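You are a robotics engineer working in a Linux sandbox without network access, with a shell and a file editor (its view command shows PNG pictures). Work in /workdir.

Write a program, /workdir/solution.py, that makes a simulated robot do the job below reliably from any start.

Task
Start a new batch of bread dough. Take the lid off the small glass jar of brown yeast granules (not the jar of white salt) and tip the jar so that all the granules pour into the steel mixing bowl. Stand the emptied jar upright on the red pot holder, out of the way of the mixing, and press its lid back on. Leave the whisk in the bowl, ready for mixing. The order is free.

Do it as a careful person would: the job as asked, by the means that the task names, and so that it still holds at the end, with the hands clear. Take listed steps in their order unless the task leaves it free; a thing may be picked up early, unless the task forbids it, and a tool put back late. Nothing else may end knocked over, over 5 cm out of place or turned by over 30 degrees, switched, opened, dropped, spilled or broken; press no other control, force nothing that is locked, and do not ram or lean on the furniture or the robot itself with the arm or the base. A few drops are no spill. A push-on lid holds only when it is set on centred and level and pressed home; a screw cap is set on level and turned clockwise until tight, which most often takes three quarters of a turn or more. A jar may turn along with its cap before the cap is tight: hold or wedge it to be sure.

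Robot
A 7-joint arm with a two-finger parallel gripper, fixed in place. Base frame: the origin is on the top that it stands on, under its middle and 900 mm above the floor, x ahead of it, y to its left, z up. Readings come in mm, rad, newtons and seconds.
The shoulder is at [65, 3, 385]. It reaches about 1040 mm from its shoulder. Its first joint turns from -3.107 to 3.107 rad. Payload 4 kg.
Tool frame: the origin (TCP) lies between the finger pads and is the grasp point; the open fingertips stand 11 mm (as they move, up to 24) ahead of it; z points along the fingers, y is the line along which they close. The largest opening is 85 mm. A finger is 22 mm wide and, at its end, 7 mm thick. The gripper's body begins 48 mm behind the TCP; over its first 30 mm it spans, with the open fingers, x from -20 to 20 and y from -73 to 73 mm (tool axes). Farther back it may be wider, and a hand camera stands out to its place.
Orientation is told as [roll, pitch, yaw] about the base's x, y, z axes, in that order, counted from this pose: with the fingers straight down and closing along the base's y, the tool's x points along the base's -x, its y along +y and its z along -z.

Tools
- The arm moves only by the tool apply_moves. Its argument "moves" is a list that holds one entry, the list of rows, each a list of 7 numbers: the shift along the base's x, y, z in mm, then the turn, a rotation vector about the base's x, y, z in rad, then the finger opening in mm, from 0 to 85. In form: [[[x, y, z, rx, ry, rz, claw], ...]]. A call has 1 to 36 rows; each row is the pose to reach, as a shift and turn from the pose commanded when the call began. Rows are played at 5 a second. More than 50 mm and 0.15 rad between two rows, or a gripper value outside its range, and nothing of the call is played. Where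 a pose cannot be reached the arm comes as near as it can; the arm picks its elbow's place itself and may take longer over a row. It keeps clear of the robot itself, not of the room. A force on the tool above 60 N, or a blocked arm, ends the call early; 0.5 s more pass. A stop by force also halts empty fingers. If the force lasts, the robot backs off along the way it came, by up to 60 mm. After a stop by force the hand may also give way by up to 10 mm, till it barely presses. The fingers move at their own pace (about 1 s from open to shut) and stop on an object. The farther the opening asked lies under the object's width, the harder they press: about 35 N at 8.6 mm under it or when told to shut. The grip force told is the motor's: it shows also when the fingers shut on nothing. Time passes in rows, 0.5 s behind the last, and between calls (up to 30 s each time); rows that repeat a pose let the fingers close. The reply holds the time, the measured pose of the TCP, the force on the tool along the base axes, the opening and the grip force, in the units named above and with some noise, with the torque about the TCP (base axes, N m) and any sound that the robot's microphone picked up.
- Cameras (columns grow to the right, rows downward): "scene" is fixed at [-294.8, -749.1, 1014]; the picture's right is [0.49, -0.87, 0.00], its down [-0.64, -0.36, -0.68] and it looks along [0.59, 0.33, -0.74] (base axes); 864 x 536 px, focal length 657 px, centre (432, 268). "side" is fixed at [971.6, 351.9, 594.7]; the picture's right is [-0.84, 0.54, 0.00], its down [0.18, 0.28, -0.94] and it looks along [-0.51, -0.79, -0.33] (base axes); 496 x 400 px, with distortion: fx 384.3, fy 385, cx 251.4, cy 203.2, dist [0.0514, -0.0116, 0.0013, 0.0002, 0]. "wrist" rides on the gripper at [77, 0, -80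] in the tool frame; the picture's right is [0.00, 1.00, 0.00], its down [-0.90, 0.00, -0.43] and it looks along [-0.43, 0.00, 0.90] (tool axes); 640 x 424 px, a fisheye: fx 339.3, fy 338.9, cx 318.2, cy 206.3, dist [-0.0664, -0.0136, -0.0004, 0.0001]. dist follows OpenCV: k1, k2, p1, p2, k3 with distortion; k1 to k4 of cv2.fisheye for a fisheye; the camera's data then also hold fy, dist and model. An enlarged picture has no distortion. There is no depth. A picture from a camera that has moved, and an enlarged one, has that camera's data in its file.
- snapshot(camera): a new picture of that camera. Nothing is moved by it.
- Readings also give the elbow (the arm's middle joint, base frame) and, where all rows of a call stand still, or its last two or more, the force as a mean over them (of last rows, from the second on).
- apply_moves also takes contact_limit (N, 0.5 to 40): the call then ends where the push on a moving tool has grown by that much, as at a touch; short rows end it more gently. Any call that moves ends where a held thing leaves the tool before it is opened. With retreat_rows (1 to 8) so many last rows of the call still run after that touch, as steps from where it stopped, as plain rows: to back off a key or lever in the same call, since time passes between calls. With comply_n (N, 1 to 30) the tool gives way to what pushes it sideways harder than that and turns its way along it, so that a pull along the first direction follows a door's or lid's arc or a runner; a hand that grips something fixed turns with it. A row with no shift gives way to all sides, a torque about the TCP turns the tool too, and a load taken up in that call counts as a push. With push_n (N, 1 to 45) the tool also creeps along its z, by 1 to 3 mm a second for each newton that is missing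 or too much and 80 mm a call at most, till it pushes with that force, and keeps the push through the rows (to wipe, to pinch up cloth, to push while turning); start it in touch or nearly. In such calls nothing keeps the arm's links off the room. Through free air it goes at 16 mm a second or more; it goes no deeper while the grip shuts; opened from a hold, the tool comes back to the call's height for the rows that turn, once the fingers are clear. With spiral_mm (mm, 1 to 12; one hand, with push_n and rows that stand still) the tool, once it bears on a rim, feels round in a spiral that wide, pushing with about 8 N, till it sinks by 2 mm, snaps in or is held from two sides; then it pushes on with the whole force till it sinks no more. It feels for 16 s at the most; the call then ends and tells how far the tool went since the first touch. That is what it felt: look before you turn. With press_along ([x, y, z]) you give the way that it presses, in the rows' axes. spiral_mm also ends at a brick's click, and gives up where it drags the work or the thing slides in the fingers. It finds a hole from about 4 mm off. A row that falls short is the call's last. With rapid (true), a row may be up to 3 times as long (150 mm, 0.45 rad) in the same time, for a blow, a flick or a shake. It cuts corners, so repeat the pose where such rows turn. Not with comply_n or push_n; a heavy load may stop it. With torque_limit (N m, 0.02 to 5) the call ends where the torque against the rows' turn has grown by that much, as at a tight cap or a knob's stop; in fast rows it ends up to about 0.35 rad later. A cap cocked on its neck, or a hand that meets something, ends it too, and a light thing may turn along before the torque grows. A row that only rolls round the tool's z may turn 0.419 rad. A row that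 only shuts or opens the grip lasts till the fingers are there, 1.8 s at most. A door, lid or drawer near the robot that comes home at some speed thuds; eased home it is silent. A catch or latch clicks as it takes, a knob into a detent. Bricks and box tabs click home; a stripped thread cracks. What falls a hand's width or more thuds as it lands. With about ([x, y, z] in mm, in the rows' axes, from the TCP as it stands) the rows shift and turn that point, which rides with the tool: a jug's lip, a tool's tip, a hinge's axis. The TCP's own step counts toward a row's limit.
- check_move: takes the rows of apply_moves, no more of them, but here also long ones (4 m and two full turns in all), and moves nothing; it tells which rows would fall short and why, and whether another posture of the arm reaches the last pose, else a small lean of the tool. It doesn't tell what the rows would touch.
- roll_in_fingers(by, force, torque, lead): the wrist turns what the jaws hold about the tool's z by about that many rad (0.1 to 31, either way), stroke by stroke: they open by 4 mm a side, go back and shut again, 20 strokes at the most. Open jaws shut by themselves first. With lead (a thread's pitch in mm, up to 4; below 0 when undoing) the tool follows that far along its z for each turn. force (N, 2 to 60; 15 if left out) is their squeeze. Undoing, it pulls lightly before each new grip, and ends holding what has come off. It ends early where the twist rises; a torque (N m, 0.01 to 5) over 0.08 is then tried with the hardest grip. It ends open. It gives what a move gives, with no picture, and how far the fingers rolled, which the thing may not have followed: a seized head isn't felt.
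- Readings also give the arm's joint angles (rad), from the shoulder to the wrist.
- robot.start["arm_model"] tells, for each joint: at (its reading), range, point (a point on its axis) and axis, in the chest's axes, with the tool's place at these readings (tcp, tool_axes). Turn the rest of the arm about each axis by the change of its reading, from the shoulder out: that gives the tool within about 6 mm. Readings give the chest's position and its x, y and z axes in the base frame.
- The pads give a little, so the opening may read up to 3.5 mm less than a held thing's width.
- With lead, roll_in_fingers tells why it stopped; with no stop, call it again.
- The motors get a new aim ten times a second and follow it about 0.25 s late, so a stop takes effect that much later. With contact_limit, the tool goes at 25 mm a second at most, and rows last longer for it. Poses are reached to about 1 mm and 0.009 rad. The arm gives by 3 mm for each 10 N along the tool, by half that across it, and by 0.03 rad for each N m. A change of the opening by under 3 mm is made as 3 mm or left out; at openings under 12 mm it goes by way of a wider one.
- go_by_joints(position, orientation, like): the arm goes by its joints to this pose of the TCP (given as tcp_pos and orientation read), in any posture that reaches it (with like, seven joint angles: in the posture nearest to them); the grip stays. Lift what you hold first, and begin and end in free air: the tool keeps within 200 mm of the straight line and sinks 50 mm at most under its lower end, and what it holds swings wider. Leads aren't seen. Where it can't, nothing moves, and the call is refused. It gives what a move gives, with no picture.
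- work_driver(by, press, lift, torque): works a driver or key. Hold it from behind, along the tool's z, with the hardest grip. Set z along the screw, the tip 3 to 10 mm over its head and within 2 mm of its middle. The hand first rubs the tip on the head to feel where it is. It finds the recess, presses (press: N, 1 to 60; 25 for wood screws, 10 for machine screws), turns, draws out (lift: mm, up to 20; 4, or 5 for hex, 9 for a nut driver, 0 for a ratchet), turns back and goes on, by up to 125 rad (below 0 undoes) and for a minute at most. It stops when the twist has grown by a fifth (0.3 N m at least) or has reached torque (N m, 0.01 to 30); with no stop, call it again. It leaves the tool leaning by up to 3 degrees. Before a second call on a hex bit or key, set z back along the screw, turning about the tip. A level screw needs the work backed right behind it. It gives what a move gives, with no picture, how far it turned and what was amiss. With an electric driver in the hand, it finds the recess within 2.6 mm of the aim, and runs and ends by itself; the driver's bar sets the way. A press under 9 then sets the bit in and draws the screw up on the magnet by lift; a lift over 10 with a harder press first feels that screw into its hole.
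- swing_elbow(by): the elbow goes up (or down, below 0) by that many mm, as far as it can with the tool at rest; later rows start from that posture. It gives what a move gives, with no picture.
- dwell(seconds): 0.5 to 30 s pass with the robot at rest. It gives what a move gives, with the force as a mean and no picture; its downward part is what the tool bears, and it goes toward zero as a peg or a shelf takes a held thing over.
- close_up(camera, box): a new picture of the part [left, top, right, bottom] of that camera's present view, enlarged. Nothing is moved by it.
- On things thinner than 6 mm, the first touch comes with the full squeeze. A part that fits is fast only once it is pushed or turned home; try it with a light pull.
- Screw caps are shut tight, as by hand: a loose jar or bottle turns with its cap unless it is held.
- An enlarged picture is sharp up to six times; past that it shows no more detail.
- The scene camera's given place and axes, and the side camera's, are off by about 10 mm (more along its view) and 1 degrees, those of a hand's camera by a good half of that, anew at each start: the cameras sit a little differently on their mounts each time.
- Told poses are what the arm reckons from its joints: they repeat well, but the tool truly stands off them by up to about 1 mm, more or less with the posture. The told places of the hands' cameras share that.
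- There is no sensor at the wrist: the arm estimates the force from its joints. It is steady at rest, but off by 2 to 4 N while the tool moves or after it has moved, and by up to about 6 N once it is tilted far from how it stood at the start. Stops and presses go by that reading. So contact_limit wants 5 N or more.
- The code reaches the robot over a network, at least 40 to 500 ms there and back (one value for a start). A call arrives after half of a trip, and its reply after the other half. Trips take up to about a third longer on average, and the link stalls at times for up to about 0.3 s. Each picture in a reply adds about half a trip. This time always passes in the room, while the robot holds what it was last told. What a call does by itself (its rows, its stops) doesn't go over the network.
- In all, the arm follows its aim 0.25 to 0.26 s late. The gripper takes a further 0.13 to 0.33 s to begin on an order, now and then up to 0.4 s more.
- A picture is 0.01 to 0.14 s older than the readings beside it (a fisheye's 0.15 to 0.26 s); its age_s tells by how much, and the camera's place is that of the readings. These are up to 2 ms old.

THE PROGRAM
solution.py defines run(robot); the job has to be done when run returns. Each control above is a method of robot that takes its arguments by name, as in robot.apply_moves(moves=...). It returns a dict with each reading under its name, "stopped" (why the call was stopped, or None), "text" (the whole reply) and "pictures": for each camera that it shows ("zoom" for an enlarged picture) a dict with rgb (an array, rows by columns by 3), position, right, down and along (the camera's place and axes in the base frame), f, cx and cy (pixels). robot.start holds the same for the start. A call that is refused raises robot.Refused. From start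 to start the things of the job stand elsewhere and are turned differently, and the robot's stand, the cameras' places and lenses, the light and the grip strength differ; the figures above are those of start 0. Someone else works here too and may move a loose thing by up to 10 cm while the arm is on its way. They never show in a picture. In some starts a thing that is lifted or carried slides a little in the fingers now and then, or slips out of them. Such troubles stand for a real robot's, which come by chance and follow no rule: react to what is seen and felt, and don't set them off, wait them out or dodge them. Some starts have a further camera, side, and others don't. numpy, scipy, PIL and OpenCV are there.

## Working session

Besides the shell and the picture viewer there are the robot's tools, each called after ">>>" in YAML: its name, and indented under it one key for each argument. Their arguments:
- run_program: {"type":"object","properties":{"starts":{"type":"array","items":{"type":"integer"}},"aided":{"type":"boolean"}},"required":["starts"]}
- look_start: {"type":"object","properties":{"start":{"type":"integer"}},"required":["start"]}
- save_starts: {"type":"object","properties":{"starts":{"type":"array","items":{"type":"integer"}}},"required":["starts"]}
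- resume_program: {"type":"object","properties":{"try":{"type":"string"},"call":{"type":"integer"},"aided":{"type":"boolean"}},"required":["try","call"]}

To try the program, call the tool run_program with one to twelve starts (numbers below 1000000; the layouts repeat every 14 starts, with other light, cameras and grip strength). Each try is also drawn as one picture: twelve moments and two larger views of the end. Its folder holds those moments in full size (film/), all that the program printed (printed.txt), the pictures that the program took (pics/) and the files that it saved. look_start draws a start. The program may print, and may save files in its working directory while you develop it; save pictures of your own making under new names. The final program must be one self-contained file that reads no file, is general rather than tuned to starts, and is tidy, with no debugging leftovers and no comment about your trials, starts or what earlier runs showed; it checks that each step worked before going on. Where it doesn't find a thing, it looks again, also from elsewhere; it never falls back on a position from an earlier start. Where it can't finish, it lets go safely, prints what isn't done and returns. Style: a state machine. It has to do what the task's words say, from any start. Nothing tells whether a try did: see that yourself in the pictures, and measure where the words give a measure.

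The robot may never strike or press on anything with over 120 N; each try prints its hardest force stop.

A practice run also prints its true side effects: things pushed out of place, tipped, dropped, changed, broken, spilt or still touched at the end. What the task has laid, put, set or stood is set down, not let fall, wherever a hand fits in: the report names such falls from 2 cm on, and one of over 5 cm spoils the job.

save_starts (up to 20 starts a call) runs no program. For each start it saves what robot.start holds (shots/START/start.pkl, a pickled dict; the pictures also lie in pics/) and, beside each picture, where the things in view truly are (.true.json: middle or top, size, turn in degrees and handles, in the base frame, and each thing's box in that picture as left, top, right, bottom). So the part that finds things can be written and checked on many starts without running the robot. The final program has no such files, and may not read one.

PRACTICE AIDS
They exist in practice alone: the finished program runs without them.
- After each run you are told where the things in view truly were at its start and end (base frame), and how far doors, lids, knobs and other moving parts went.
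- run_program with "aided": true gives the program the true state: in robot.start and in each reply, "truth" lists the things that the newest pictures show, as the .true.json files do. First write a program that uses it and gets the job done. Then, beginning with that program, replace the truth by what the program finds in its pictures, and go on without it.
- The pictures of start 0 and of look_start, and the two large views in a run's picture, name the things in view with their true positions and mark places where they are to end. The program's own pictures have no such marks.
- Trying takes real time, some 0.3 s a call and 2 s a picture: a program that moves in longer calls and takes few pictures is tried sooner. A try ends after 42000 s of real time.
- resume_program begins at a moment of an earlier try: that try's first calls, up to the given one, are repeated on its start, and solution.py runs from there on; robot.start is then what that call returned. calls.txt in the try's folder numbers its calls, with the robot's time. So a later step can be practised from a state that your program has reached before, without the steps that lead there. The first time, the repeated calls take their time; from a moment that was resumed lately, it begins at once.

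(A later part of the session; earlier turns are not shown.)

```bash
cd /workdir; cat dev/parts/2_vision.py
```

```text
# ---------------------------------------------------------------- pictures

@dataclass
class Sighting:
    place: np.ndarray
    azimuth: float = 0.0


def best_sighting(found):
    """Of pairs of a score and a sighting."""
    return max(found, key=lambda pair: pair[0])[1] if found else None


class View:
    """A picture and its camera. A hand camera's mount error (shift, turn in the tool frame) is taken out."""

    def __init__(self, picture, hand=None, mount=np.zeros(6)):
        self.picture, self.hand = picture, hand  # hand: TCP, tool axes and opening
        self.doubt = 0.0 if mount.any() else 32.0  # how far off the camera's told place may be along its view
        tool = hand[1] if hand else np.eye(3)
        self.origin = np.array(picture["position"], float) + tool @ mount[:3]
        self.axes = turn(tool @ mount[3:]) @ np.column_stack([picture[k] for k in ("right", "down", "along")])

    def pixels(self, points):
        picture = self.picture
        x, y, z = np.moveaxis((points - self.origin) @ self.axes, -1, 0)
        if picture.get("model") == "fisheye":
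            off_axis = np.hypot(x, y) + 1e-9
            theta = np.minimum(np.arctan2(off_axis, z), 1.4)
            scale = theta * np.polyval([*picture["dist"][::-1], 1], theta**2) / off_axis
        else:
            scale = 1 / np.maximum(z, 1e-3)
        return picture["cx"] + picture["f"] * x * scale, picture["cy"] + picture.get("fy", picture["f"]) * y * scale

    def hidden(self, points):
        """Where the hand is in the way."""
        tcp, tool, opening = self.hand
        origin, rays = (self.origin - tcp) @ tool, (points - self.origin) @ tool
        hidden, margin = False, 3 + self.doubt / 4
        for x, tip in [(x, tip_ahead(opening) + margin) for x in (-13, -4, 4, 13)] + [(22, -30)]:
            share = (x - origin[0]) / np.minimum(rays[..., 0], -1e-6)
            y, z = np.abs(origin[1] + share * rays[..., 1]), origin[2] + share * rays[..., 2]
            inner = np.interp(z, [-52, -48, -30], [-1, opening / 2 - 15 - margin, opening / 2 - margin])
            outer = opening / 2 + margin + np.interp(z, [-45, -25, -10], [39, 27, 11])
            hidden |= (share < 1) & (z < tip) & (y > inner) & (y < outer)
        return hidden

    def sample(self, points):
        """Colours at an array of points, and where the picture shows them."""
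        rgb = np.asarray(self.picture["rgb"])
        u, v = (np.clip(c, -10, 5000).astype(np.float32) for c in self.pixels(points))
        seen = (u > 1) & (v > 1) & (u < rgb.shape[1] - 2) & (v < rgb.shape[0] - 2)
        if self.picture.get("model") == "fisheye":
            seen &= np.hypot(u - self.picture["cx"], v - self.picture["cy"]) < 0.93 * self.picture["f"]
        if self.hand:
            seen &= ~self.hidden(points)
        return cv2.remap(rgb.astype(np.float32), u, v, cv2.INTER_LINEAR, borderMode=cv2.BORDER_REPLICATE), seen

    def grain(self, point):
        """The size of a pixel at a point."""
        return np.linalg.norm(point - self.origin) / self.picture["f"]

    def box(self, point, half):
        """The part of the picture round a point, for a close-up."""
        u, v = self.pixels(point)
        size = half / self.grain(point)
        rows, columns = np.shape(self.picture["rgb"])[:2]
        return [int(max(u - size, 0)), int(max(v - size, 0)), int(min(u + size, columns)), int(min(v + size, rows))]


def grid(centre, half, mm, axes=np.eye(3)):
    """Points of a square on a plane (the first two axes), as rows by columns by 3."""
    steps = mm * np.arange(-round(half / mm), round(half / mm) + 1)
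    return centre + steps[None, :, None] * axes[:, 0] + steps[:, None, None] * axes[:, 1]


def blur(image, sigma):
    if np.iscomplexobj(image):
        return blur(image.real, sigma) + 1j * blur(image.imag, sigma)
    return cv2.GaussianBlur(image, (0, 0), sigma)


def tint(image):
    """Red against green and green against blue, as logarithms, so that brightness drops out."""
    logs = np.log(image + 6)
    return np.stack([logs[..., 0] - logs[..., 1], logs[..., 1] - logs[..., 2]], -1)


def slopes(image):
    """The gradient of the logarithm as x + iy. Its square is the same for dark-to-light and light-to-dark."""
    logs = blur(np.log(image + 10), 0.8)
    return cv2.Sobel(logs, -1, 1, 0, scale=0.125) + 1j * cv2.Sobel(logs, -1, 0, 1, scale=0.125)


def all_edges(image, seen):
    """Squared normals of a picture's edges. A clear edge has length 1, whatever its contrast."""
    slope = slopes(image)
    energy = (np.abs(slope)**2).sum(-1)
    return (slope**2).sum(-1) / (energy + 0.008**2 + 3 * np.median(energy[seen]))


def streaks(image, seen):
    """The same for thin lines alone: where the brightness goes up and down, not just up."""
    slope = slopes(image.mean(-1))
    energy = (blur(np.abs(slope), 2.0) - np.abs(blur(slope, 2.0)))**2
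    direction = blur(slope**2, 1.2) / (blur(np.abs(slope)**2, 1.2) + 1e-9)
    return direction * energy / (energy + 0.002**2 + 4 * np.median(energy[seen]))


class Patch:
    """A level square of the scene as a view shows it. Edges are found at full sharpness and averaged over cells of mm."""

    def __init__(self, view, centre, half, mm, find_edges=all_edges):
        self.mm, self.points = mm, grid(centre, half, mm)
        size, pool = len(self.points), max(1, round(mm / max(view.grain(centre), 1.0)))
        steps = mm * ((np.arange(size * pool) + 0.5) / pool - size / 2)
        image, seen = view.sample(centre + np.stack(np.broadcast_arrays(steps, steps[:, None], 0.0), -1))
        seen = cv2.erode(np.float32(seen), np.ones((5, 5)))
        edges = seen * (find_edges(image, seen > 0) if seen.any() else 0j)
        self.image, self.seen, real, imaginary = (cv2.resize(np.float32(a), (size, size), interpolation=cv2.INTER_AREA)
                                                  for a in (image, seen, edges.real, edges.imag))
        self.edges = real + 1j * imaginary

    def read(self, field, spots):
        """A field's values at rows of spots (x + iy)."""
        cells = np.complex64((spots - complex(*self.points[0, 0, :2])) / self.mm)
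        return cv2.remap(field, cells.real.copy(), cells.imag.copy(), cv2.INTER_LINEAR)

    def along(self, spots, normals):
        """For each row of spots: how well the edges there have these normals, their strength, and the share that shows."""
        real, imaginary, seen = np.moveaxis(self.read(np.dstack([self.edges.real, self.edges.imag, self.seen]), spots), -1, 0)
        return ((real - 1j * imaginary) * normals**2).real.mean(-1), np.hypot(real, imaginary).mean(-1), seen.mean(-1)

    def match(self, field, spots, values, least):
        """How well a field agrees with values at spots (x + iy), at each place. The least share of them must show."""
        half = int(np.abs(spots).max() / self.mm) + 3
        kernel = np.zeros((2 * half + 1, 2 * half + 1), complex)
        np.add.at(kernel, tuple(np.rint(np.array([spots.imag, spots.real]) / self.mm).astype(int) + half), values)
        kernel /= np.abs(kernel).sum()
        real, imaginary, shown = (cv2.filter2D(np.float32(a), -1, blur(np.float32(k), 0.5), borderType=cv2.BORDER_CONSTANT)
                                  for a, k in ((field.real, kernel.real), (field.imag, kernel.imag), (self.seen, np.abs(kernel))))
        return (real + imaginary) / np.sqrt(np.maximum(shown, least)) * (shown > least)

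    def rings(self, *radii, least=0.4):
        normals = np.exp(1j * np.linspace(0, 2 * np.pi, 720, endpoint=False))
        return self.match(self.edges, np.outer(radii, normals).ravel(), np.tile(normals**2, len(radii)), least)

    def within(self, reach):
        return apart(self.points, self.points[len(self.points) // 2, len(self.points) // 2]) <= reach

    def peaks(self, score, reach, floor, count=4):
        """The best places (with their scores) within reach of the middle."""
        top = (score == cv2.dilate(score, np.ones((9, 9)))) & (score > floor) & self.within(reach)
        return sorted(zip(self.points[top], score[top]), key=lambda peak: -peak[1])[:count]


def fit_rim(view, centre, radius, spread, depth=0.0):
    """Fits a level circle to the outline of a disc so deep. Returns its centre and the share of the outline that fits."""
    normals = heading(np.linspace(0, 2 * np.pi, 120, endpoint=False))
    for span in (spread, 0.6 * spread, 0.4 * spread):
        step = min(max(view.grain(centre) / 2, 0.2), span / 6)
        offsets = step * np.arange(-round(span / step) - 3, round(span / step) + 4)
        rim = centre + radius * normals
        rim[:, 2] -= depth * (((view.origin - rim) * normals).sum(-1) > 0)
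        image, seen = view.sample(rim[:, None] + offsets[:, None] * normals[:, None])
        slope = np.gradient(cv2.GaussianBlur(np.log(image + 10), (0, 0), 1.2, sigmaY=0.7), axis=1)[:, 3:-3]
        strength = np.linalg.norm(slope - 0.6 * slope.mean(-1, keepdims=True), axis=-1)
        weights = (strength / (strength.max(1, keepdims=True) + 1e-9))**6
        edge, seen = weights @ offsets[3:-3] / (weights.sum(1) + 1e-9), seen.all(1)
        if seen.sum() < 30:
            return centre, 0.0
        rays = rim - view.origin
        effect = np.c_[normals[:, :2], -(rays * normals).sum(-1) / rays[:, 2]][seen]
        tolerance = max(0.5, 0.5 * view.grain(centre))
        fit = least_squares(lambda x: np.r_[effect @ x - edge[seen], 0.02 * x], np.zeros(3), loss="cauchy", f_scale=tolerance)
        centre = centre + fit.x
    return centre, np.mean(np.abs(fit.fun[:-3]) < 1.5 * tolerance)


def colour_in(view, centre, half):
    """The tint of a small level square, and the unevenness of its brightness."""
    image, seen = view.sample(grid(centre, half, half / 10))
    if seen.sum() < 50:
        return np.zeros(2), 0.0
    return np.median(tint(image[seen]), 0), np.log(image[seen].mean(-1) + 6).std()


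def plain_wood(view, centre):
    """Whether a lid-sized disc is even in colour, and yellower than what lies round it. A glass is not."""
    ring = heading(np.linspace(0, 2 * np.pi, 60))[:, None]
    image, seen = view.sample(centre + ring * np.array([18, 23, 28, 42, 45, 48])[:, None])
    if seen.all(1).sum() < 10:
        return False
    inner, outer = image[seen.all(1), :3].mean(1), image[seen.all(1), 3:].mean(1)
    (red, yellow), uneven = colour_in(view, centre, 20)
    return np.median((inner - outer) @ [0, 1, -1] / (inner[:, 1] + 1)) > 0.1 and uneven < 0.3 and abs(red) < 0.9 * yellow


def lids(view, centre, reach):
    """The centres of the plain wooden discs at about the height of the centre, the clearest first."""
    step, found = 0.055 * (view.origin[2] - centre[2]), []
    for rise in step * np.arange(-(view.doubt // step), view.doubt // step + 1):
        patch = Patch(view, centre + rise * UP, reach + 45, np.clip(view.grain(centre), 1.2, 2.2))
        for place, score in patch.peaks(patch.rings(LID_RADIUS - 0.8, LID_RADIUS + 0.8), reach + abs(rise), 0.25, 5):
            top, share = fit_rim(view, place, LID_RADIUS, 4 + view.grain(place), LID_FLANGE)
            DEBUG.append((score,top,share))
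            if share > 0.58 and abs(top[2] - centre[2]) < 6 + step + view.doubt and plain_wood(view, top):
                found.append((share + score, top))
    return [top for _, top in sorted(found, key=lambda lid: -lid[0])]


def find_lid(view, centre, reach):
    return next((Sighting(top) for top in lids(view, centre, reach)), None)


def find_closed_jar(view, centre, reach):
    """A lid at a jar's height. Where the view shows the jar's side, what is in it must be brown."""
    for top in lids(view, centre, reach):
        toward = at(view.origin - top, 0)
        slanting = np.linalg.norm(toward) > 0.4 * (view.origin[2] - top[2])
        side = top - (CLOSED_HEIGHT - 14) * UP + 18 * toward / np.linalg.norm(toward)
        DEBUG.append((colour_in(view, side, 8)[0].sum()/colour_in(view, top, 20)[0].sum(),top,slanting))
        if not slanting or colour_in(view, side, 8)[0].sum() > 0.55 * colour_in(view, top, 20)[0].sum():
            return Sighting(top)
    return None


def roundness(patch, centre):
    """How well edges run all round a jar's rim. Four separate sides, as of a lying jar, count against it."""
    normals = np.exp(1j * np.linspace(0, 2 * np.pi, 192, endpoint=False)).reshape(16, 12)
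    arcs = np.max([patch.along(complex(*centre[:2]) + radius * normals, normals)[0] for radius in range(30, 37)], 0)
    DEBUG.append((arcs.mean() - abs(np.fft.fft(arcs)[4]) / 8,centre))
    return arcs.mean() - abs(np.fft.fft(arcs)[4]) / 8


def find_open_jar(view, centre, reach):
    """The faint rings of a glass's rim and foot, one above the other. In a slanting view they are fainter still."""
    mm = np.clip(view.grain(centre), 0.75, 2.0)
    rim, foot = (Patch(view, centre - drop * UP, reach + 45, mm) for drop in (0, JAR_HEIGHT - 5))
    score = 0.6 * rim.rings(JAR_RADIUS - 3, JAR_RADIUS, JAR_RADIUS + 0.4) + 0.4 * foot.rings(JAR_RADIUS - 3, JAR_RADIUS)
    least_score, least_roundness = (0.3, 0.48) if view.axes[2, 2] < -0.9 else (0.22, 0.28)
    return next((Sighting(place) for place, _ in rim.peaks(score, reach, least_score)
                 if roundness(rim, place) > least_roundness and not plain_wood(view, place)), None)


def find_lying_jar(view, centre, reach):
    """Two straight sides with no like edges beside or beyond them, a bulging foot, and brown specks near that."""
    patch = Patch(view, centre, reach + 65, 1.5)
    brown = np.clip(tint(blur(patch.image, 2))[..., 1] / 0.12 - 1, -1, 1)
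    specks = brown * (blur(np.abs(patch.edges), 2) - np.abs(blur(patch.edges, 2)))
    t = np.linspace(0, 1, 40)
    lines = [(-32, 34, 32, 3), (-32, 34, 35, 3), (-32, 34, 44, -1), (-62, -48, 33.5, -1), (48, 62, 33.5, -1)]
    parts = [(x0 + (x1 - x0) * t + 1j * y, np.full(40, -weight)) for x0, x1, y, weight in lines]
    parts += [(x - 6 * np.cos(0.9 * t) + 34j * np.sin(0.9 * t), np.exp(-0.4j * t)) for x in (-36, -33.5)]
    spots, values = (np.append(half, np.conj(half)) for half in np.hstack(parts))
    heap = grid(np.array([-18.0, 0, 0]), 14, 1.5).reshape(-1, 3) @ [1, 1j, 0]
    found = []
    for azimuth in np.radians(np.arange(0, 360, 6)):
        spin = np.exp(1j * azimuth)
        score = (3.7 * patch.match(patch.edges, spots * spin, values * spin**2, 0.5)
                 + 2 * patch.match(specks, heap * spin, np.ones(len(heap)), 0.5))
        found += [(height, Sighting(place, azimuth)) for place, height in patch.peaks(score, reach, 1.7, 1)]
    return best_sighting(found)


def granules_left(view, rim):
    """Tan specks on the floor of a jar that stands on red."""
    floor = grid(rim - (JAR_HEIGHT - 7) * UP, JAR_RADIUS, 0.25)
    image, inside = view.sample(floor)[0], apart(floor, rim) < JAR_RADIUS - 3
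    red, yellow = np.moveaxis(tint(blur(image, 1.5)), -1, 0)
    usual = colour_in(view, at(rim, PAD_HEIGHT), 60)[0]
    DEBUG.append((np.sum(inside & (red < 0.6 * usual[0]) & (yellow > usual[1] + 0.15)) * 0.25**2,usual))
    return np.sum(inside & (red < 0.6 * usual[0]) & (yellow > usual[1] + 0.15)) * 0.25**2 > 2.0


DEBUG=[]
def redness(image):
    return tint(image) @ np.float32([1, -1])


def find_pad(view, centre, reach):
    """A red square with round corners."""
    patch = Patch(view, centre, reach + 150, 3.0 if reach < 200 else 6.0)
    red = patch.seen * np.clip(8 * (redness(patch.image) - 0.3), -1, 1)
    x, y, _ = grid(np.zeros(3), 125, 1.5).reshape(-1, 3).T
    outside = np.hypot(*np.maximum(np.abs([x, y]) - PAD_SIDE / 2 + 28, 0)) - 28
    spots, values = (x + 1j * y)[outside < 22], -np.sign(outside[outside < 22])
    found = [(score, Sighting(place, azimuth)) for azimuth in np.radians(np.arange(0, 90, 5))
             for place, score in patch.peaks(patch.match(red, spots * np.exp(1j * azimuth), values, 0.35), reach, 0.5, 1)]
    return best_sighting(found)


def find_bowl(view, centre, reach):
    """The two edges of a wide rim, round something grey and shiny."""
    patch = Patch(view, centre, reach + 150, 2.0 if reach < 200 else 4.0)
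    for place, score in patch.peaks(patch.rings(121, 123, 130, 132, least=0.4), reach, 0.35):
        tone, uneven = colour_in(view, place, 85)
        DEBUG.append((score,place,tone*100,uneven))
        if np.abs(tone).max() < 0.25 and uneven > 0.15:
            return Sighting(place)
    return None


def strip(x0, x1, y0, y1):
    """Spots (x + iy) that fill a box, and the normals of streaks along x."""
    spots = (np.linspace(x0, x1, 10)[:, None] + 1j * np.linspace(y0, y1, 4)).ravel()
    return spots, np.full(len(spots), 1j)


def whisk_parts():
    """Spots (x + iy, from the middle of the handle, the head toward x) and edge normals of the whisk's parts and surroundings."""
    def wires(x0, x1, shares, beside=0.0):
        x = np.linspace(x0, x1, 10)
        outline = [np.interp(x + dx, [60, 100, 140, 175, 200, 218, 228, 233], [3, 11, 21.5, 27, 26, 20, 11, 0]) for dx in (0, -2, 2)]
        normals = np.exp(1j * np.arctan2(4 * np.sign(shares)[:, None], -np.outer(np.abs(shares), outline[2] - outline[1])))
        return (x + 1j * np.outer(shares, outline[0]) + beside * normals).ravel(), normals.ravel()

    return [strip(-52, 58, -8, 8), wires(65, 130, [-0.8, -0.3, 0.3, 0.8]), wires(130, 215, [0.5, 0.75, 0.95]),
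            wires(130, 215, [-0.5, -0.75, -0.95]), wires(215, 232, [-0.95, 0.95], -2),
            strip(-52, 90, 17, 29), strip(-52, 90, -29, -17), wires(110, 215, [1.0], 11), wires(110, 215, [-1.0], 11),
            strip(-90, -66, -8, 8), strip(243, 265, -12, 12)]


def whisk_scores(patch, handles, azimuths):
    """Each part of the whisk must have its streaks, the surroundings must not, and the handle must be grey.

    Less is asked of a whisk whose head is hidden. Returns the scores and what is asked of them.
    """
    spin, parts = np.exp(1j * azimuths)[:, None], whisk_parts()
    fit, strength, shown = np.swapaxes([patch.along(handles[:, None] + spots * spin, normals * spin) for spots, normals in parts], 0, 1)
    weakest = (fit + 0.4 * (1 - shown))[:4].min(0)
    colour = np.linalg.norm(patch.read(tint(patch.image), handles[:, None] + parts[0][0] * spin).mean(1), axis=-1)
    scores = ([1.0, 0.6, 0.5, 0.5, 0.25] @ fit[:5] - [0.25, 0.25, 0.2, 0.2, 0.15, 0.15] @ (fit + strength)[5:]
              + 0.8 * weakest - 3 * np.maximum(colour - 0.15, 0))
    return scores, 0.8 + 0.4 * shown[2:4].mean(0)


def handle_offset(view, handle, azimuth):
    """How far to the left of a guess the handle lies: across it the brightness bends sharply, beside it it does not."""
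    image, _ = view.sample(grid(at(handle, HANDLE_HEIGHT), 40, 0.5, turn(azimuth * UP)))
    profile = blur(np.log(image.mean(-1) + 10), 1.5).mean(1)
    bends = np.sqrt(np.abs(np.gradient(np.gradient(profile))))
    shifts = np.arange(-16, 17)
    return 0.5 * shifts[np.argmax([bends @ np.clip(27 - np.abs(np.arange(-80, 81) - shift), 0, 6) for shift in shifts])]


def find_whisk(view, centre, reach, bowl):
    """Any bundle of streaks outside the bowl may be the handle. The best guesses are shifted and turned until they fit best."""
    patch = Patch(view, centre, reach + 180, 2.0 if reach < 200 else 3.0, streaks)
    if bowl is not None:
        at_rim = patch.points + (view.origin - patch.points) * (BOWL_HEIGHT - centre[2]) / (view.origin[2] - centre[2])
        patch.edges[apart(at_rim, bowl) < BOWL_RADIUS + 14] = 0
    bundles = blur(patch.edges, 9 / patch.mm)
    likely = np.flatnonzero((np.abs(bundles) > 0.1) & patch.within(reach + WHISK_MIDDLE) & (polar(patch.points)[0] < 960))
    likely = likely[::len(likely) // 6000 + 1]
    handles = np.tile(patch.points.reshape(-1, 3)[likely] @ [1, 1j, 0], 2)
    azimuths = np.add.outer([0, np.pi], np.angle(-bundles.flat[likely]) / 2).ravel()
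    near = np.abs(handles + WHISK_MIDDLE * np.exp(1j * azimuths) - complex(*centre[:2])) < reach
    if not near.any():
        return None
    handles, azimuths = handles[near], azimuths[near]
    forward, left, spin = np.array(list(product((-1, 0, 1), repeat=3))).T
    for keep, step in ((200, 6.0), (60, 4.0), (30, 2.5), (10, 1.5), (10, 0.8)):
        best = np.argsort(-whisk_scores(patch, handles, azimuths)[0])[:keep, None]
        handles = (handles[best] + step * (2 * forward + 1j * left) * np.exp(1j * azimuths[best])).ravel()
        azimuths = (azimuths[best] + step / 100 * spin).ravel()
    scores, asked = whisk_scores(patch, handles, azimuths)
    best = scores.argmax()
    DEBUG.append((scores[best],asked[best]))
    if scores[best] < asked[best]:
        return None
    handle, azimuth = at([handles[best].real, handles[best].imag], centre[2]), azimuths[best]
    offset = handle_offset(view, handle, azimuth)
    handle, azimuth = handle + offset * heading(azimuth + np.pi / 2), azimuth - offset / HEAD_AT
    return Sighting(handle + WHISK_MIDDLE * heading(azimuth), azimuth)


def whisk_in_bowl(view, rim):
    """Whether a handle with two straight edges leads from the bowl's rim to a bundle of wires in it."""
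    outlines, wires = (Patch(view, rim + 5 * UP, 160, 2.0, find_edges) for find_edges in (all_edges, streaks))
    place, skew = (np.radians(a).reshape(-1, 1) for a in np.meshgrid(np.arange(0, 360, 1.0), np.arange(-36, 37, 3)))
    spin, crossing = np.exp(1j * (place + skew)), complex(*rim[:2]) + BOWL_RADIUS * np.exp(1j * place)
    parts = [(outlines, strip(-50, -8, 5, 11)), (outlines, strip(-50, -8, -11, -5)), (wires, strip(-125, -70, -6, 6))]
    fits = [patch.along(crossing + spots * spin, normals * spin)[0] for patch, (spots, normals) in parts]
    DEBUG.append((np.min(fits, 0).max(),))
    return np.min(fits, 0).max() > 0.3


class FreeWood:
    """Where the counter is bare wood, like that round a given place, and no known thing lies."""
    MM, HALF = 4.0, 440.0

    def __init__(self, view, place, posts):
        self.points = grid(at(place, 0), self.HALF, self.MM)
        image, seen = view.sample(self.points)
        colour = tint(blur(image, 1.0))
        distance = apart(self.points, place)
        usual = np.median(colour[seen & (distance > 45) & (distance < 85)], 0)
        wood = seen & (np.linalg.norm(colour - usual, axis=-1) < 0.5 * np.linalg.norm(usual))
        wood = cv2.medianBlur(wood.astype(np.uint8), 5)
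        for centre, radius, _ in posts:
            wood[apart(self.points, centre) < radius] = 0
        wood[[0, -1]] = wood[:, [0, -1]] = 0
        self.clear = self.MM * cv2.distanceTransform(wood, cv2.DIST_L2, 5)

    def room(self, places):
        """How far the places are from anything that is not bare wood."""
        cell = np.clip(np.rint((places - self.points[0, 0])[:, :2] / self.MM).astype(int), 0, len(self.clear) - 1)
        return self.clear[cell[:, 1], cell[:, 0]]

    def spots(self, room):
        return self.points[::3, ::3][self.clear[::3, ::3] > room]


def fit_mount(measures, lid):
    """The wrist camera's mount error and the misfit (mm), from several sightings of one lid."""
    def misfit(x):
        errors = [x[:3] / 30, x[3:6] / 0.035]
        for view, place in measures:
            true = View(view.picture, view.hand, x[:6])
            errors.append((true.origin + true.axes @ view.axes.T @ (place - view.origin) - [*x[6:], lid[2]]) * [1, 1, 0.3])
        return np.concatenate(errors)

    fit = least_squares(misfit, np.r_[np.zeros(6), lid[:2]], x_scale=[1, 1, 1, 0.005, 0.005, 0.005, 1, 1])
    return fit.x[:6], np.abs(fit.fun[6:]).max()
```

```bash
cd /workdir; cat dev/parts/3_planning.py
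```

```text
# ---------------------------------------------------------------- planning

def best_of(plans, complaint):
    """The plan (merit, ...) with the highest merit, without that."""
    plans = [plan for plan in plans if np.isfinite(plan[0])]
    if not plans:
        raise Trouble(complaint)
    return max(plans, key=lambda plan: plan[0])[1:]


def viewpoint(target, height, tilt, azimuth):
    """A reachable pose, near the wanted tilt and azimuth, whose wrist camera looks at a target from so far above."""
    radial = polar(target)[1]
    changes = sorted(product(np.arange(0, 0.8, 0.1), np.arange(-2.4, 2.5, 0.3)), key=lambda c: 4 * c[0] + abs(c[1]))
    for steeper, swing in changes:
        R = hand_axes(azimuth + swing, tilt + steeper)
        p = target + height * (UP - np.tan(tilt + steeper - LOOK_DOWN) * heading(azimuth + swing)) - R @ CAMERA
        if reach_margin(p, R, 0.3) > 20 and abs(wrap(azimuth + swing - radial)) < 2.3:
            return p, R
    raise Trouble("no viewpoint is within reach")


def shift_to_see(view, bowl):
    """A short level shift of the hand that brings the bowl's rim into its camera's view."""
    p, R, _ = view.hand
    shifts = grid(np.zeros(3), 180, 20).reshape(-1, 3)
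    shown = view.sample(bowl + BOWL_RADIUS * heading(np.linspace(0, 2 * np.pi, 36)) - shifts[:, None])[1].mean(1)
    allowed = (reach_margin(p + shifts, R) > 10) | ~shifts.any(1)
    return shifts[np.argmax(np.minimum(shown, 0.75) - apart(shifts, np.zeros(2)) / 1000 + allowed)]


def plan_upright(point, tilt, obstacles, near=None):
    """The best azimuth for taking or leaving a round thing with the TCP at a point, and its merit."""
    radial = polar(point)[1]
    azimuths = radial + np.radians(np.arange(-130, 131, 10))
    R = np.array([hand_axes(a, tilt) for a in azimuths])
    p = np.tile(point, (len(R), 1))
    reach = np.minimum(reach_margin(p, R, 0.3), reach_margin(p + 110 * UP, R, 0.3))
    gap = np.min([obstacles.gap(p + rise * UP, R, hand_spheres(OPEN)) for rise in (0, 35, 70)], 0)
    merit = np.minimum(reach, 80) / 4 + np.minimum(gap, 30) - 8 * np.abs(azimuths - radial)
    if near is not None:
        merit -= 3 * np.abs(wrap(near - radial) - (azimuths - radial))
    merit[(reach < 5) | (gap < 4)] = -np.inf
    best = merit.argmax()
    return azimuths[best], merit[best]


def upright_hand(point, tilt, obstacles, near=None):
    """The azimuth and the tool axes for that."""
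    azimuth, merit = plan_upright(point, tilt, obstacles, near)
    if not np.isfinite(merit):
        raise Trouble("the hand does not fit or reach there")
    return azimuth, hand_axes(azimuth, tilt)


def plan_righting(jar, mouth, free, obstacles):
    """Poses that take a lying jar, raise its mouth and stand it on free wood, and whether they do all that.

    Where the hand cannot lean over the mouth, they only lay the jar down turned, so that it can next time.
    """
    spots = free.spots(40)
    spots = spots[(polar(spots)[0] > 380) & (polar(spots)[0] < 700) & (apart(spots, obstacles.bowl) > 200)]
    spots = spots[np.argsort(-free.room(spots))[:120:15]]
    grips = np.array([turn([lean, 0, 0]) @ hand_axes(0, tilt, roll)
                      for tilt, lean, roll in product((-0.52, -0.35, -0.2, 0, 0.3), (0, -0.3, 0.3), (0, np.pi))])
    plans = []
    for spot, spin in product(spots, np.radians(np.arange(-180, 181, 20))):
        off_radial = abs(wrap(mouth + spin - polar(spot)[1]))
        stands = off_radial < 1.2
        if not stands and not (1.7 < off_radial < 2.4 and abs(spin) > 0.5):
            continue
        end = [spin, np.pi / 2 * stands]
        marks = np.array([[*jar, 0, 0], [*jar + 55 * UP, 0, 0.15], [*at(spot, 110), spin, 0.15 + 0.3 * stands],
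                          [*at(spot, 110), *end], [*at(spot, JAR_HEIGHT / 2 if stands else JAR_RADIUS), *end]])
        steps = np.vstack([marks[:1]] + [np.linspace(a, b, 2 + int(np.max(np.abs(b - a) / [20, 20, 15, 0.1, 0.07])))[1:]
                                         for a, b in zip(marks, marks[1:])])
        axes = Rotation.from_euler("ZY", np.c_[mouth + steps[:, 3], -steps[:, 4]]).as_matrix()
        p, R = steps[:, :3] + axes @ [14, 0, 3], axes @ grips[:, None]
        reach, gap = reach_margin(p, R, 0.3).min(1), obstacles.gap(p, R, hand_spheres(OPEN)).min(1)
        merit = (np.minimum(reach, 40) / 4 + np.minimum(gap, 20) + min(free.room(spot[None])[0], 70) / 2
                 - 20 * np.abs(grips[:, 1, 2]) - 3 * abs(spin) + 100 * stands)
        plans += [(merit[i], list(zip(p, R[i])), stands) for i in np.flatnonzero((reach > 5) & (gap > 4))]
    for _, poses, stands in sorted(plans, key=lambda plan: -plan[0])[:400]:
        if best_posture(poses[::4])[1] < MAX_TWIST:
            return poses, stands
    raise Trouble("there is no way to stand the jar up")


def plan_parking(free, jar, tilt, obstacles, near):
    """A free spot for the lid, and the hand's azimuth there."""
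    spots = free.spots(LID_RADIUS + 8)
    spots = spots[(apart(spots, jar) > 100) & (polar(spots)[0] > 300) & (polar(spots)[0] < 760)]
    liking = np.minimum(free.room(spots), 65) + np.minimum(apart(spots, jar), 140) / 2 - apart(spots, jar) / 8
    plans = []
    for i in np.argsort(-liking)[:120:3]:
        azimuth, merit = plan_upright(at(spots[i], 33), tilt, obstacles, near)
        plans.append((merit + liking[i], spots[i], azimuth))
    return best_of(plans, "there is no free spot for the lid")


def plan_standing(pad, obstacles, near):
    """A spot for the jar, as near the pot holder's middle as the hand and the lid allow, and the hand's azimuth."""
    plans = []
    for offset, side in [(0, 0)] + list(product((12, 24, 44), np.arange(0, 6.2, np.pi / 4))):
        spot = at(pad + offset * heading(polar(pad)[1] + side), PAD_HEIGHT)
        if all(apart(spot, place) > radius + JAR_RADIUS + 4 for place, radius, _ in obstacles.posts):
            azimuth, merit = plan_upright(spot + 40 * UP, SIDE_GRIP, obstacles, near)
            plans.append((merit + plan_upright(spot + 98 * UP, LOOK_DOWN, obstacles)[1] - offset / 2, spot, azimuth))
    return best_of(plans, "the jar cannot be stood on the pot holder")


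def plan_pour(bowl, foot, axes):
    """Poses that roll the jar (its foot and axes given in the tool frame) mouth down, low over the bowl."""
    azimuth = polar(bowl)[1]
    across = -np.cross(UP, heading(azimuth))
    ring = LID_RADIUS * heading(np.linspace(0, 2 * np.pi, 24, endpoint=False))
    mouth = foot + (ring + JAR_HEIGHT * UP) @ axes.T
    jar = np.vstack([mouth, foot + ring @ axes.T, foot + (ring - JAR_SLIDE * UP) @ axes.T])
    spheres = np.vstack([hand_spheres(70), np.c_[jar, np.zeros(len(jar))]])
    heights, beyond = np.arange(330.0, 60.0, -2.0), np.arange(15.0, -150.0, -1.0)
    rolls, poses, lows = np.radians(np.arange(0, 166, 3)), [], []
    for roll in rolls:
        R = hand_axes(azimuth + 0.15, np.interp(roll, [0, 1.0], [SIDE_GRIP, np.radians(80)]), roll)
        rim = mouth @ R.T
        weights = np.exp((rim @ across) / 40 - (rim[:, 2] - rim[:, 2].min()) / 4)
        lip = weights @ rim / weights.sum()
        places = at(bowl - 20 * across - lip, 190) + beyond[:, None] * heading(azimuth)
        reached = reach_margin(places, R, 0.3) > 0
        if not reached.any() or (roll > 1 and beyond[reached.argmax()] < -88):
            raise Trouble("the bowl is out of reach")
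        p = at(places[reached.argmax()], 0)
        blocked = Obstacles(bowl).gap(p + heights[:, None] * UP, R, spheres) < 16
        poses.append((p, R))
        lows.append(max(heights[blocked.argmax() - 1] if blocked.any() else 0, 110 - lip[2]))
    lows = np.where(rolls < 0.7, np.max(lows), lows)
    return [(at(p, np.max(lows - 80 * np.abs(rolls - roll))), R) for roll, (p, R) in zip(rolls, poses)]


@dataclass
class Whisk:
    """A whisk that lies on the counter: the middle of its handle and the azimuth of its head."""
    handle: np.ndarray
    azimuth: float

    @property
    def axes(self):
        return turn(self.azimuth * UP) @ turn([0, -WHISK_RISE, 0])

    def point(self, along):
        return at(self.handle, HANDLE_HEIGHT) + along * self.axes[:, 0]

    def posts(self):
        return [(self.point(s), 14 if s < 110 else 30, 28 if s < 110 else 56) for s in range(-60, 220, 30)]


@dataclass
class WhiskGrip:
    """A pose that takes the whisk, and where the whisk (handle, axes) then is in the tool frame."""
    p: np.ndarray
    R: np.ndarray
    handle: np.ndarray
    axes: np.ndarray
    merit: float

    def pose_for(self, handle, axes):
        R = axes @ self.axes.T
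        return handle - R @ self.handle, R

    def way_to(self, p, R):
        """The posture in which to take the whisk so as to bring it to a pose, and the wrist's twist on the way."""
        height = max(p[2] + WHISK_LIFT, TRAVEL_HEIGHT)
        over = arc(lifted(self.p, self.R, height), self.R, lifted(p, R, height), R, 90.0, 0.2)
        return best_posture([(self.p, self.R), *over, (p, R)])


def whisk_grips(whisk, obstacles):
    """The grips on the handle that the arm can reach, the best first."""
    grips = []
    for along in (-35, -5, 28):
        for tilt in np.radians(np.arange(-45, 46, 9)):
            leaned = []
            for lean in np.radians([0, 8, -8, 14, -14, 20, -20]):
                both = [turn(lean * heading(whisk.azimuth)) @ hand_axes(whisk.azimuth, tilt, roll) for roll in (0, np.pi)]
                R = min(both, key=lambda S: abs(best_posture([(whisk.point(along), S)])[0][6]))
                depth = (tip_drop(R, WHISK_OPENING - 4) + 2 - whisk.point(along)[2]) / -R[2, 2]
                p = whisk.point(along) - max(depth, 8) * R[:, 2]
                reach = min(reach_margin(p, R), reach_margin(p + 70 * UP, R))
                gap = min(obstacles.gap(p + rise * UP, R, hand_spheres(opening))
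                          for rise, opening in ((0, WHISK_OPENING), (40, OPEN), (75, OPEN)))
                if depth < 20 and reach > 6 and gap > 8:
                    merit = min(reach, 25) / 2 + min(gap, 20) / 2 - 8 * abs(tilt) - 30 * abs(lean) - max(depth - 16, 0)
                    leaned.append(WhiskGrip(p, R, R.T @ (whisk.point(0) - p), R.T @ whisk.axes, merit))
            grips += sorted(leaned, key=lambda grip: -grip.merit)[:1]
    return sorted(grips, key=lambda grip: -grip.merit)


def plan_whisk_in_bowl(grip, obstacles):
    """The best way to lay the held whisk head down in the bowl, its handle on the rim.

    Returns (merit, grip, TCP, tool axes), or None if the hand does not fit or reach.
    """
    climb, azimuth, roll = (np.radians(a).ravel() for a in np.meshgrid([28, 40, 52], range(0, 360, 10), range(-80, 81, 10)))
    out, height = 84 * np.sin(climb), BOWL_SPHERE_HEIGHT - 84 * np.cos(climb)
    slope = np.arctan2(BOWL_HEIGHT + 15 - height, BOWL_RADIUS - 1 + out)
    axes = Rotation.from_euler("ZYX", np.c_[azimuth, slope, roll]).as_matrix()
    handle = at(obstacles.bowl, 0) + out[:, None] * heading(azimuth) + height[:, None] * UP - HEAD_AT * axes[:, :, 0]
    p, R = grip.pose_for(handle, axes)
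    reach = np.minimum(reach_margin(p, R), reach_margin(p + 110 * UP, R))
    keep = np.flatnonzero((reach > 8) & (R[:, 2, 0] > -0.35))
    if len(keep) == 0:
        return None
    gap = np.min([obstacles.gap(p[keep] + rise * UP - back * R[keep, :, 2], R[keep], hand_spheres(WHISK_OPENING))
                  for rise, back in ((0, 0), (30, 0), (60, 0), (10, 40))], 0)
    merit = np.minimum(reach[keep], 30) / 2 + np.minimum(gap, 20) - 5 * np.abs(roll[keep]) - 16 * climb[keep]
    for i in [i for i in np.argsort(-merit) if gap[i] > 10][:12]:
        k = keep[i]
        twist = grip.way_to(p[k], R[k])[1]
        if twist < MAX_TWIST:
            return merit[i] + grip.merit - 8 * max(twist - 1.8, 0), grip, p[k], R[k]
    return None


def plan_whisk_nearer(grips, whisk, free, obstacles):
    """Ways (merit, grip, TCP, tool axes) to lay the whisk on free wood, near enough for an upright grip."""
    spots = free.spots(25)
    spots = spots[(polar(spots)[0] > 380) & (polar(spots)[0] < 720)]
    plans = []
    for grip, spin in product(grips if len(spots) else [], np.radians(np.arange(-140, 141, 10))):
        azimuths = polar(spots)[1] + whisk.azimuth - polar(whisk.handle)[1] + spin
        room = np.min([free.room(spots + along * heading(azimuths)) - (14 if along < 110 else HEAD_RADIUS)
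                       for along in range(-60, 200, 32)], 0)
        R = Rotation.from_rotvec((azimuths - whisk.azimuth)[:, None] * UP).as_matrix()
        p, R = spots + R @ (grip.p - at(whisk.handle, 0)), R @ grip.R
        reach = np.min([reach_margin(p, R), reach_margin(p + 110 * UP, R), 700 - polar(spots - 35 * heading(azimuths))[0]], 0)
        merit = np.minimum(room, 30) + np.minimum(reach, 40) / 4 - 4 * abs(spin) + grip.merit / 2
        merit[(room < 4) | (reach < 8) | (apart(spots, obstacles.bowl) < 215)] = -np.inf
        gaps = {i: obstacles.gap(p[i], R[i], hand_spheres(OPEN)) for i in np.argsort(-merit)[:3] if np.isfinite(merit[i])}
        plans += [(merit[i] + min(gap, 30) / 2, grip, p[i], R[i]) for i, gap in gaps.items() if gap > 10]
    plans = sorted(plans, key=lambda plan: -plan[0])[:40]
    return [plan for plan in plans if plan[1].way_to(*plan[2:])[1] < MAX_TWIST]
```

```bash
cd /workdir; sed -n 1,330p dev/parts/4_job.py
```

```text
# ---------------------------------------------------------------- the arm

@dataclass(eq=False)
class Thing:
    name: str
    find: object  # find(view, centre, reach) gives a Sighting or None
    top: float  # the height at which it is seen
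    distance: float  # of the camera for a close look
    width: float = 0.0  # between the fingers
    faint: bool = False  # it cannot be made out from afar
    place: np.ndarray = None
    azimuth: float = 0.0


class Arm:
    """Moves in absolute poses, and what the hand feels and hears."""

    def __init__(self, robot):
        self.robot, self.reply = robot, robot.start
        self.grip = OPEN
        self.held = self.taken_at = None
        self.sounds = ""

    @property
    def p(self):
        return np.array(self.reply["tcp_pos"], float)

    @property
    def R(self):
        return Rotation.from_euler("xyz", self.reply["orientation"]).as_matrix() @ ZERO_POSE

    @property
    def azimuth(self):
        return np.arctan2(self.R[0, 1], -self.R[1, 1])

    def note(self, reply):
        self.reply = reply
        self.sounds += " ".join(part for part in reply["text"].splitlines() if part.startswith("heard"))
        if self.held and (reply["opening"] < self.held.width - 9 or "left the tool" in (reply["stopped"] or "")):
            lost, self.held = self.held, None
            lost.place = self.p
            raise Trouble(f"the {lost.name} has left the fingers")

    def play(self, poses, hold=0, may_touch=False, **options):
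        """Follows poses. A stop is trouble unless a touch is expected."""
        for first in range(0, len(poses), 22):
            rows = [[*(p - self.p), *turn_between(self.R, R), self.grip] for p, R in poses[first:first + 22]]
            rows += rows[-1:] * (hold if first + 22 >= len(poses) else 0)
            self.note(self.robot.apply_moves(moves=[np.array(rows).tolist()], **options))
            if self.reply["stopped"] and may_touch:
                return
            if self.reply["stopped"]:
                raise Trouble(f"the arm was stopped: {self.reply['stopped']}")

    def straight(self, p, R=None, step=35.0, **options):
        self.play(line(self.p, self.R, p, self.R if R is None else R, step, 0.11), **options)

    def lower(self, p, R, limit):
        """Goes slowly to a pose, but no further than a touch. Returns how far above the pose it ends."""
        self.straight(p, R, step=4.0, hold=1, may_touch=True, contact_limit=limit)
        return self.p[2] - p[2]

    def rise(self, z=TRAVEL_HEIGHT):
        if self.p[2] < z - 5:
            self.straight(lifted(self.p, self.R, min(z, self.p[2] + 70)), step=20.0)
        if self.p[2] < z - 5:
            self.straight(lifted(self.p, self.R, z))

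    def go(self, p, R, over=TRAVEL_HEIGHT, like=None):
        """Goes to a pose in free air: directly if that is a short hop, else over all that is on the counter.

        An empty hand travels by the joints, which brings the arm into a known posture (like, if given).
        """
        turns_far = not self.held and np.linalg.norm(turn_between(self.R, R)) > 0.4
        if like is not None or turns_far or apart(p, self.p) > 150 or min(p[2], self.p[2]) < over - 85:
            self.rise(over)
            top = lifted(p, R, over)
            if self.held or not self.jump(top, R, best_posture([(top, R)])[0] if like is None else like):
                self.play(arc(self.p, self.R, top, R, 30.0, 0.1))
        self.play(arc(self.p, self.R, p, R, 30.0, 0.1), hold=2)
        if np.linalg.norm(p - self.p) > 15:
            raise Trouble("the arm fell short of its aim")

    def come_over(self, p, R, later=()):
        """Goes to a pose above a grip, in the posture that suits that and the later poses."""
        self.go(p, R, like=best_posture([(p, R), *later])[0])

    def jump(self, p, R, like):
        orientation = Rotation.from_matrix(R @ ZERO_POSE.T).as_euler("xyz").tolist()
        try:
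            self.note(self.robot.go_by_joints(position=p.tolist(), orientation=orientation, like=like.tolist()))
        except self.robot.Refused:
            return False
        return True

    def fingers(self, opening):
        self.grip, self.held = opening, None
        self.play([(self.p, self.R)], hold=2)

    def take(self, thing):
        self.fingers(SHUT)
        if abs(self.reply["opening"] - thing.width) > 5:
            raise Trouble(f"the fingers shut to {self.reply['opening']:.0f} mm, not to {thing.width:.0f}")
        self.held, self.taken_at = thing, (self.p, self.R)

    def let_go(self):
        """Opens, and draws the fingers clear without brushing what they held."""
        self.fingers(OPEN if self.reply["opening"] > 30 else WHISK_OPENING)
        self.straight(self.p + 45 * UP - 20 * self.R[:, 2], step=12.0)

    def put_back(self):
        p, R = self.taken_at
        if apart(p, self.p) > 10:
            self.go(lifted(p, R, p[2] + 70), R)
        self.straight(p + (JAR_SLIDE + 6) * UP, R, step=25.0)
        self.lower(p - 4 * UP, R, 6)
        self.let_go()


# ---------------------------------------------------------------- the job

class Job:
    TRIES = 5
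    # After trouble in a state: where to go on if the hand is empty, and where if the state is given up.
    # With its thing still in the hand, a state is tried again.
    AFTER_TROUBLE = {
        "survey": ("survey", "finish"),
        "calibrate": ("calibrate", "open_jar"),
        "open_jar": ("inspect_jar", "pick_whisk"),
        "park_lid": ("inspect_jar", "pick_whisk"),
        "inspect_jar": ("inspect_jar", "pick_whisk"),
        "seek_jar": ("seek_jar", "pick_whisk"),
        "right_jar": ("seek_jar", "pick_whisk"),
        "grip_jar": ("seek_jar", "pick_whisk"),
        "pour": ("seek_jar", "pick_whisk"),
        "stand_jar": ("seek_jar", "pick_whisk"),
        "check_jar": ("seek_jar", "pick_whisk"),
        "fetch_lid": ("fetch_lid", "pick_whisk"),
        "set_lid": ("inspect_lid", "pick_whisk"),
        "inspect_lid": ("inspect_lid", "pick_whisk"),
        "press_lid": ("inspect_lid", "pick_whisk"),
        "pick_whisk": ("pick_whisk", "finish"),
        "lay_whisk_nearer": ("pick_whisk", "finish"),
        "place_whisk": ("check_whisk", "finish"),
        "check_whisk": ("pick_whisk", "finish"),
    }
    GOALS = {
        "poured": "the yeast is not all in the bowl",
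        "stood": "the jar does not stand on the pot holder",
        "closed": "the lid is not pressed back on",
        "whisk": "the whisk is not in the bowl",
    }
    # Length (mm) and added tilt of the quick lift that frees the lid, for one try after another.
    FLICKS = ((100, 0.0), (112, 0.12), (92, -0.1), (125, 0.2))

    def __init__(self, robot):
        self.robot, self.arm = robot, Arm(robot)
        self.state = "survey"
        self.mount = np.zeros(6)
        self.azimuth = 0.0  # in which the work lies
        self.closed_jar = Thing("yeast jar", find_closed_jar, CLOSED_HEIGHT, 200)
        self.jar = Thing("open jar", find_open_jar, JAR_HEIGHT, 210, 2 * JAR_RADIUS, faint=True)
        self.lying_jar = Thing("lying jar", find_lying_jar, JAR_RADIUS, 220, faint=True)
        self.lid = Thing("lid", find_lid, LID_HEIGHT, 240, 2 * LID_RADIUS)
        self.bowl = Thing("bowl", find_bowl, BOWL_HEIGHT, 290)
        self.pad = Thing("pot holder", find_pad, PAD_HEIGHT, 340)
        self.whisk = Thing("whisk", lambda *where: find_whisk(*where, self.bowl.place), HANDLE_HEIGHT + 4, 330, 2 * HANDLE_RADIUS)
        self.free = self.jar_in_hand = self.lid_in_hand = self.whisk_goal = None
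        self.flicks = cycle(self.FLICKS)
        self.done = set()
        self.visits, self.failures = Counter(), Counter()

    def run(self):
        while self.state != "finish":
            self.visits[self.state] += 1
            try:
                if self.visits[self.state] > 2 * self.TRIES:
                    raise Trouble("it does not get any further")
                self.state = getattr(self, self.state)()
            except (Trouble, self.robot.Refused) as trouble:
                print(f"{self.state}: {trouble}")
                self.state = self.recover()
        self.get_clear(put_back=True, height=330)
        undone = [text for goal, text in self.GOALS.items() if goal not in self.done]
        print("Not done: " + "; ".join(undone) + "." if undone else "The job is done.")

    def recover(self):
        self.failures[self.state] += 1
        again, instead = self.AFTER_TROUBLE[self.state]
        give_up = self.failures[self.state] >= self.TRIES
        self.get_clear(put_back=give_up or self.state in ("open_jar", "right_jar", "lay_whisk_nearer", "place_whisk"))
        if self.arm.held:
            return "finish" if give_up else self.state
        return instead if give_up else again

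    def get_clear(self, put_back, height=TRAVEL_HEIGHT):
        """Brings the hand up into free air, and open unless it is to keep what it holds."""
        arm = self.arm
        for _ in range(2):
            try:
                if arm.held and put_back:
                    arm.put_back()
                elif not arm.held and arm.grip == SHUT:
                    arm.let_go()
                arm.rise(height)
                if not arm.held and arm.grip != OPEN:
                    arm.fingers(OPEN)
                return
            except (Trouble, self.robot.Refused) as trouble:
                print(f"on the way back: {trouble}")

    # ------------------------------------------------------------ looking

    def scene_view(self):
        return View(self.robot.snapshot(camera="scene")["pictures"]["scene"])

    def wrist_view(self):
        hand = self.arm.p, self.arm.R, self.arm.reply["opening"]
        return View(self.robot.snapshot(camera="wrist")["pictures"]["wrist"], hand, self.mount)

    def enlarged(self, view, point, half=55):
        return View(self.robot.close_up(camera="wrist", box=view.box(point, half))["pictures"]["zoom"], view.hand, self.mount)

    def look(self, target, distance, tilt=LOOK_DOWN, azimuth=None, swing=0.0, ahead=0.0):
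        """A wrist picture of a target, which shows so far ahead of the middle, clear of what is held."""
        p, R = viewpoint(target, distance, tilt, swing + (polar(target)[1] if azimuth is None else azimuth))
        self.arm.go(p - ahead * np.cross(UP, R[:, 1]), R)
        return self.wrist_view()

    def overview(self, tilt=LOOK_DOWN, offset=0.0):
        return self.look(at(SHOULDER + 660 * heading(self.azimuth + offset), 0), 600, tilt)

    def wide_views(self, tilt=LOOK_DOWN):
        yield self.overview(tilt)
        yield self.scene_view()
        for offset in (-0.45, 0.45, -1.1, 1.1):
            yield self.overview(tilt, offset)

    def seen_at(self, thing):
        """The point of a thing that its finder tells."""
        on_pad = thing is not self.pad and self.on_pad(thing.place, 0)
        return at(thing.place, thing.top + (PAD_HEIGHT if on_pad else 0.0))

    def on_pad(self, place, margin):
        if self.pad.place is None:
            return False
        return np.abs((place - self.pad.place) @ turn(self.pad.azimuth * UP))[:2].max() < PAD_SIDE / 2 - margin

    def spot(self, thing, view, centre=None, reach=130.0):
        """Looks for a thing in a view, round a centre or anywhere, and notes where it is."""
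        if centre is None:
            centre, reach = at(SHOULDER + 450 * heading(self.azimuth), thing.top), 750.0
        found = thing.find(view, centre, reach)
        if not found or (thing is not self.bowl and self.out_of_reach(found.place)):
            return False
        thing.place, thing.azimuth = found.place, found.azimuth
        return True

    def out_of_reach(self, place):
        in_bowl = self.bowl.place is not None and apart(place, self.bowl.place) < 0.9 * BOWL_RADIUS
        return in_bowl or polar(place)[0] > 900

    def locate(self, thing, tilt=LOOK_DOWN, azimuth=None, ahead=0.0):
        """Finds a thing from close by: where it last was, else by way of wide views. Returns the close view."""
        wide = () if thing.faint else self.wide_views(tilt)
        misses = 0
        for _ in range(12):
            if thing.place is not None and misses < 2:
                aim = self.seen_at(thing)
                view = self.look(aim, thing.distance + 70 * misses, tilt, azimuth, 0.5 * misses, ahead)
                if not self.spot(thing, view, aim):
                    misses += 1
                elif apart(thing.place, aim) < 0.08 * thing.distance and aim[2] == self.seen_at(thing)[2]:
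                    return view
            elif any(self.spot(thing, view) for view in wide):
                misses = 0
            else:
                break
        raise Trouble(f"the {thing.name} is not to be seen")

    def last_look(self, thing, tolerance, must_show=True):
        """Just before the hand comes down: is the thing still where it was seen? Each retry is less strict."""
        aim, retries = self.seen_at(thing), self.failures[self.state]
        found = thing.find(self.wrist_view(), aim, 45.0 if must_show else 130.0)
        if not found and must_show and retries < 3:
            raise Trouble(f"the {thing.name} is not under the hand")
        if found:
            along, across, _ = (found.place - aim) @ turn(thing.azimuth * UP)
            if thing is self.whisk:
                along, across = along / 6, across - WHISK_MIDDLE * np.sin(found.azimuth - thing.azimuth)
            if np.hypot(along, across) > tolerance * (1 + retries / 3):
                thing.place, thing.azimuth = found.place, found.azimuth
                raise Trouble(f"the {thing.name} is {apart(found.place, aim):.0f} mm from where it was seen")

    def obstacles(self, *things):
        posts = []
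        for thing in things:
            if thing is self.whisk and thing.place is not None:
                posts += self.lying_whisk().posts()
            elif thing.place is not None:
                posts.append((thing.place, LID_RADIUS + 2, self.seen_at(thing)[2] + (LID_FLANGE if thing is self.jar else 0)))
        return Obstacles(self.bowl.place, tuple(posts))

    def lying_whisk(self):
        return Whisk(self.whisk.place - WHISK_MIDDLE * heading(self.whisk.azimuth), self.whisk.azimuth)

    def map_counter(self, *things):
        """From high up: where the large things lie, and where the wood is free of them and of the given ones."""
        view = self.overview()
        for thing in (self.bowl, self.pad):
            self.spot(thing, view, self.seen_at(thing))
        if self.whisk.place is None:
            self.spot(self.whisk, view)
        posts = self.obstacles(*things).posts + ((self.bowl.place, BOWL_RADIUS, 0), (self.pad.place, PAD_SIDE / 2, 0))
        self.free = FreeWood(view, self.closed_jar.place, posts)

    # ------------------------------------------------------------ states: getting to know the scene

    def survey(self):
        scene = self.scene_view()
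        for thing in (self.bowl, self.pad):
            if self.spot(thing, scene):
                self.azimuth = polar(thing.place)[1]
                break
        missing = [self.closed_jar, self.bowl, self.pad]
        for view in self.wide_views():
            missing = [thing for thing in missing if not self.spot(thing, view)]
            if not missing:
```

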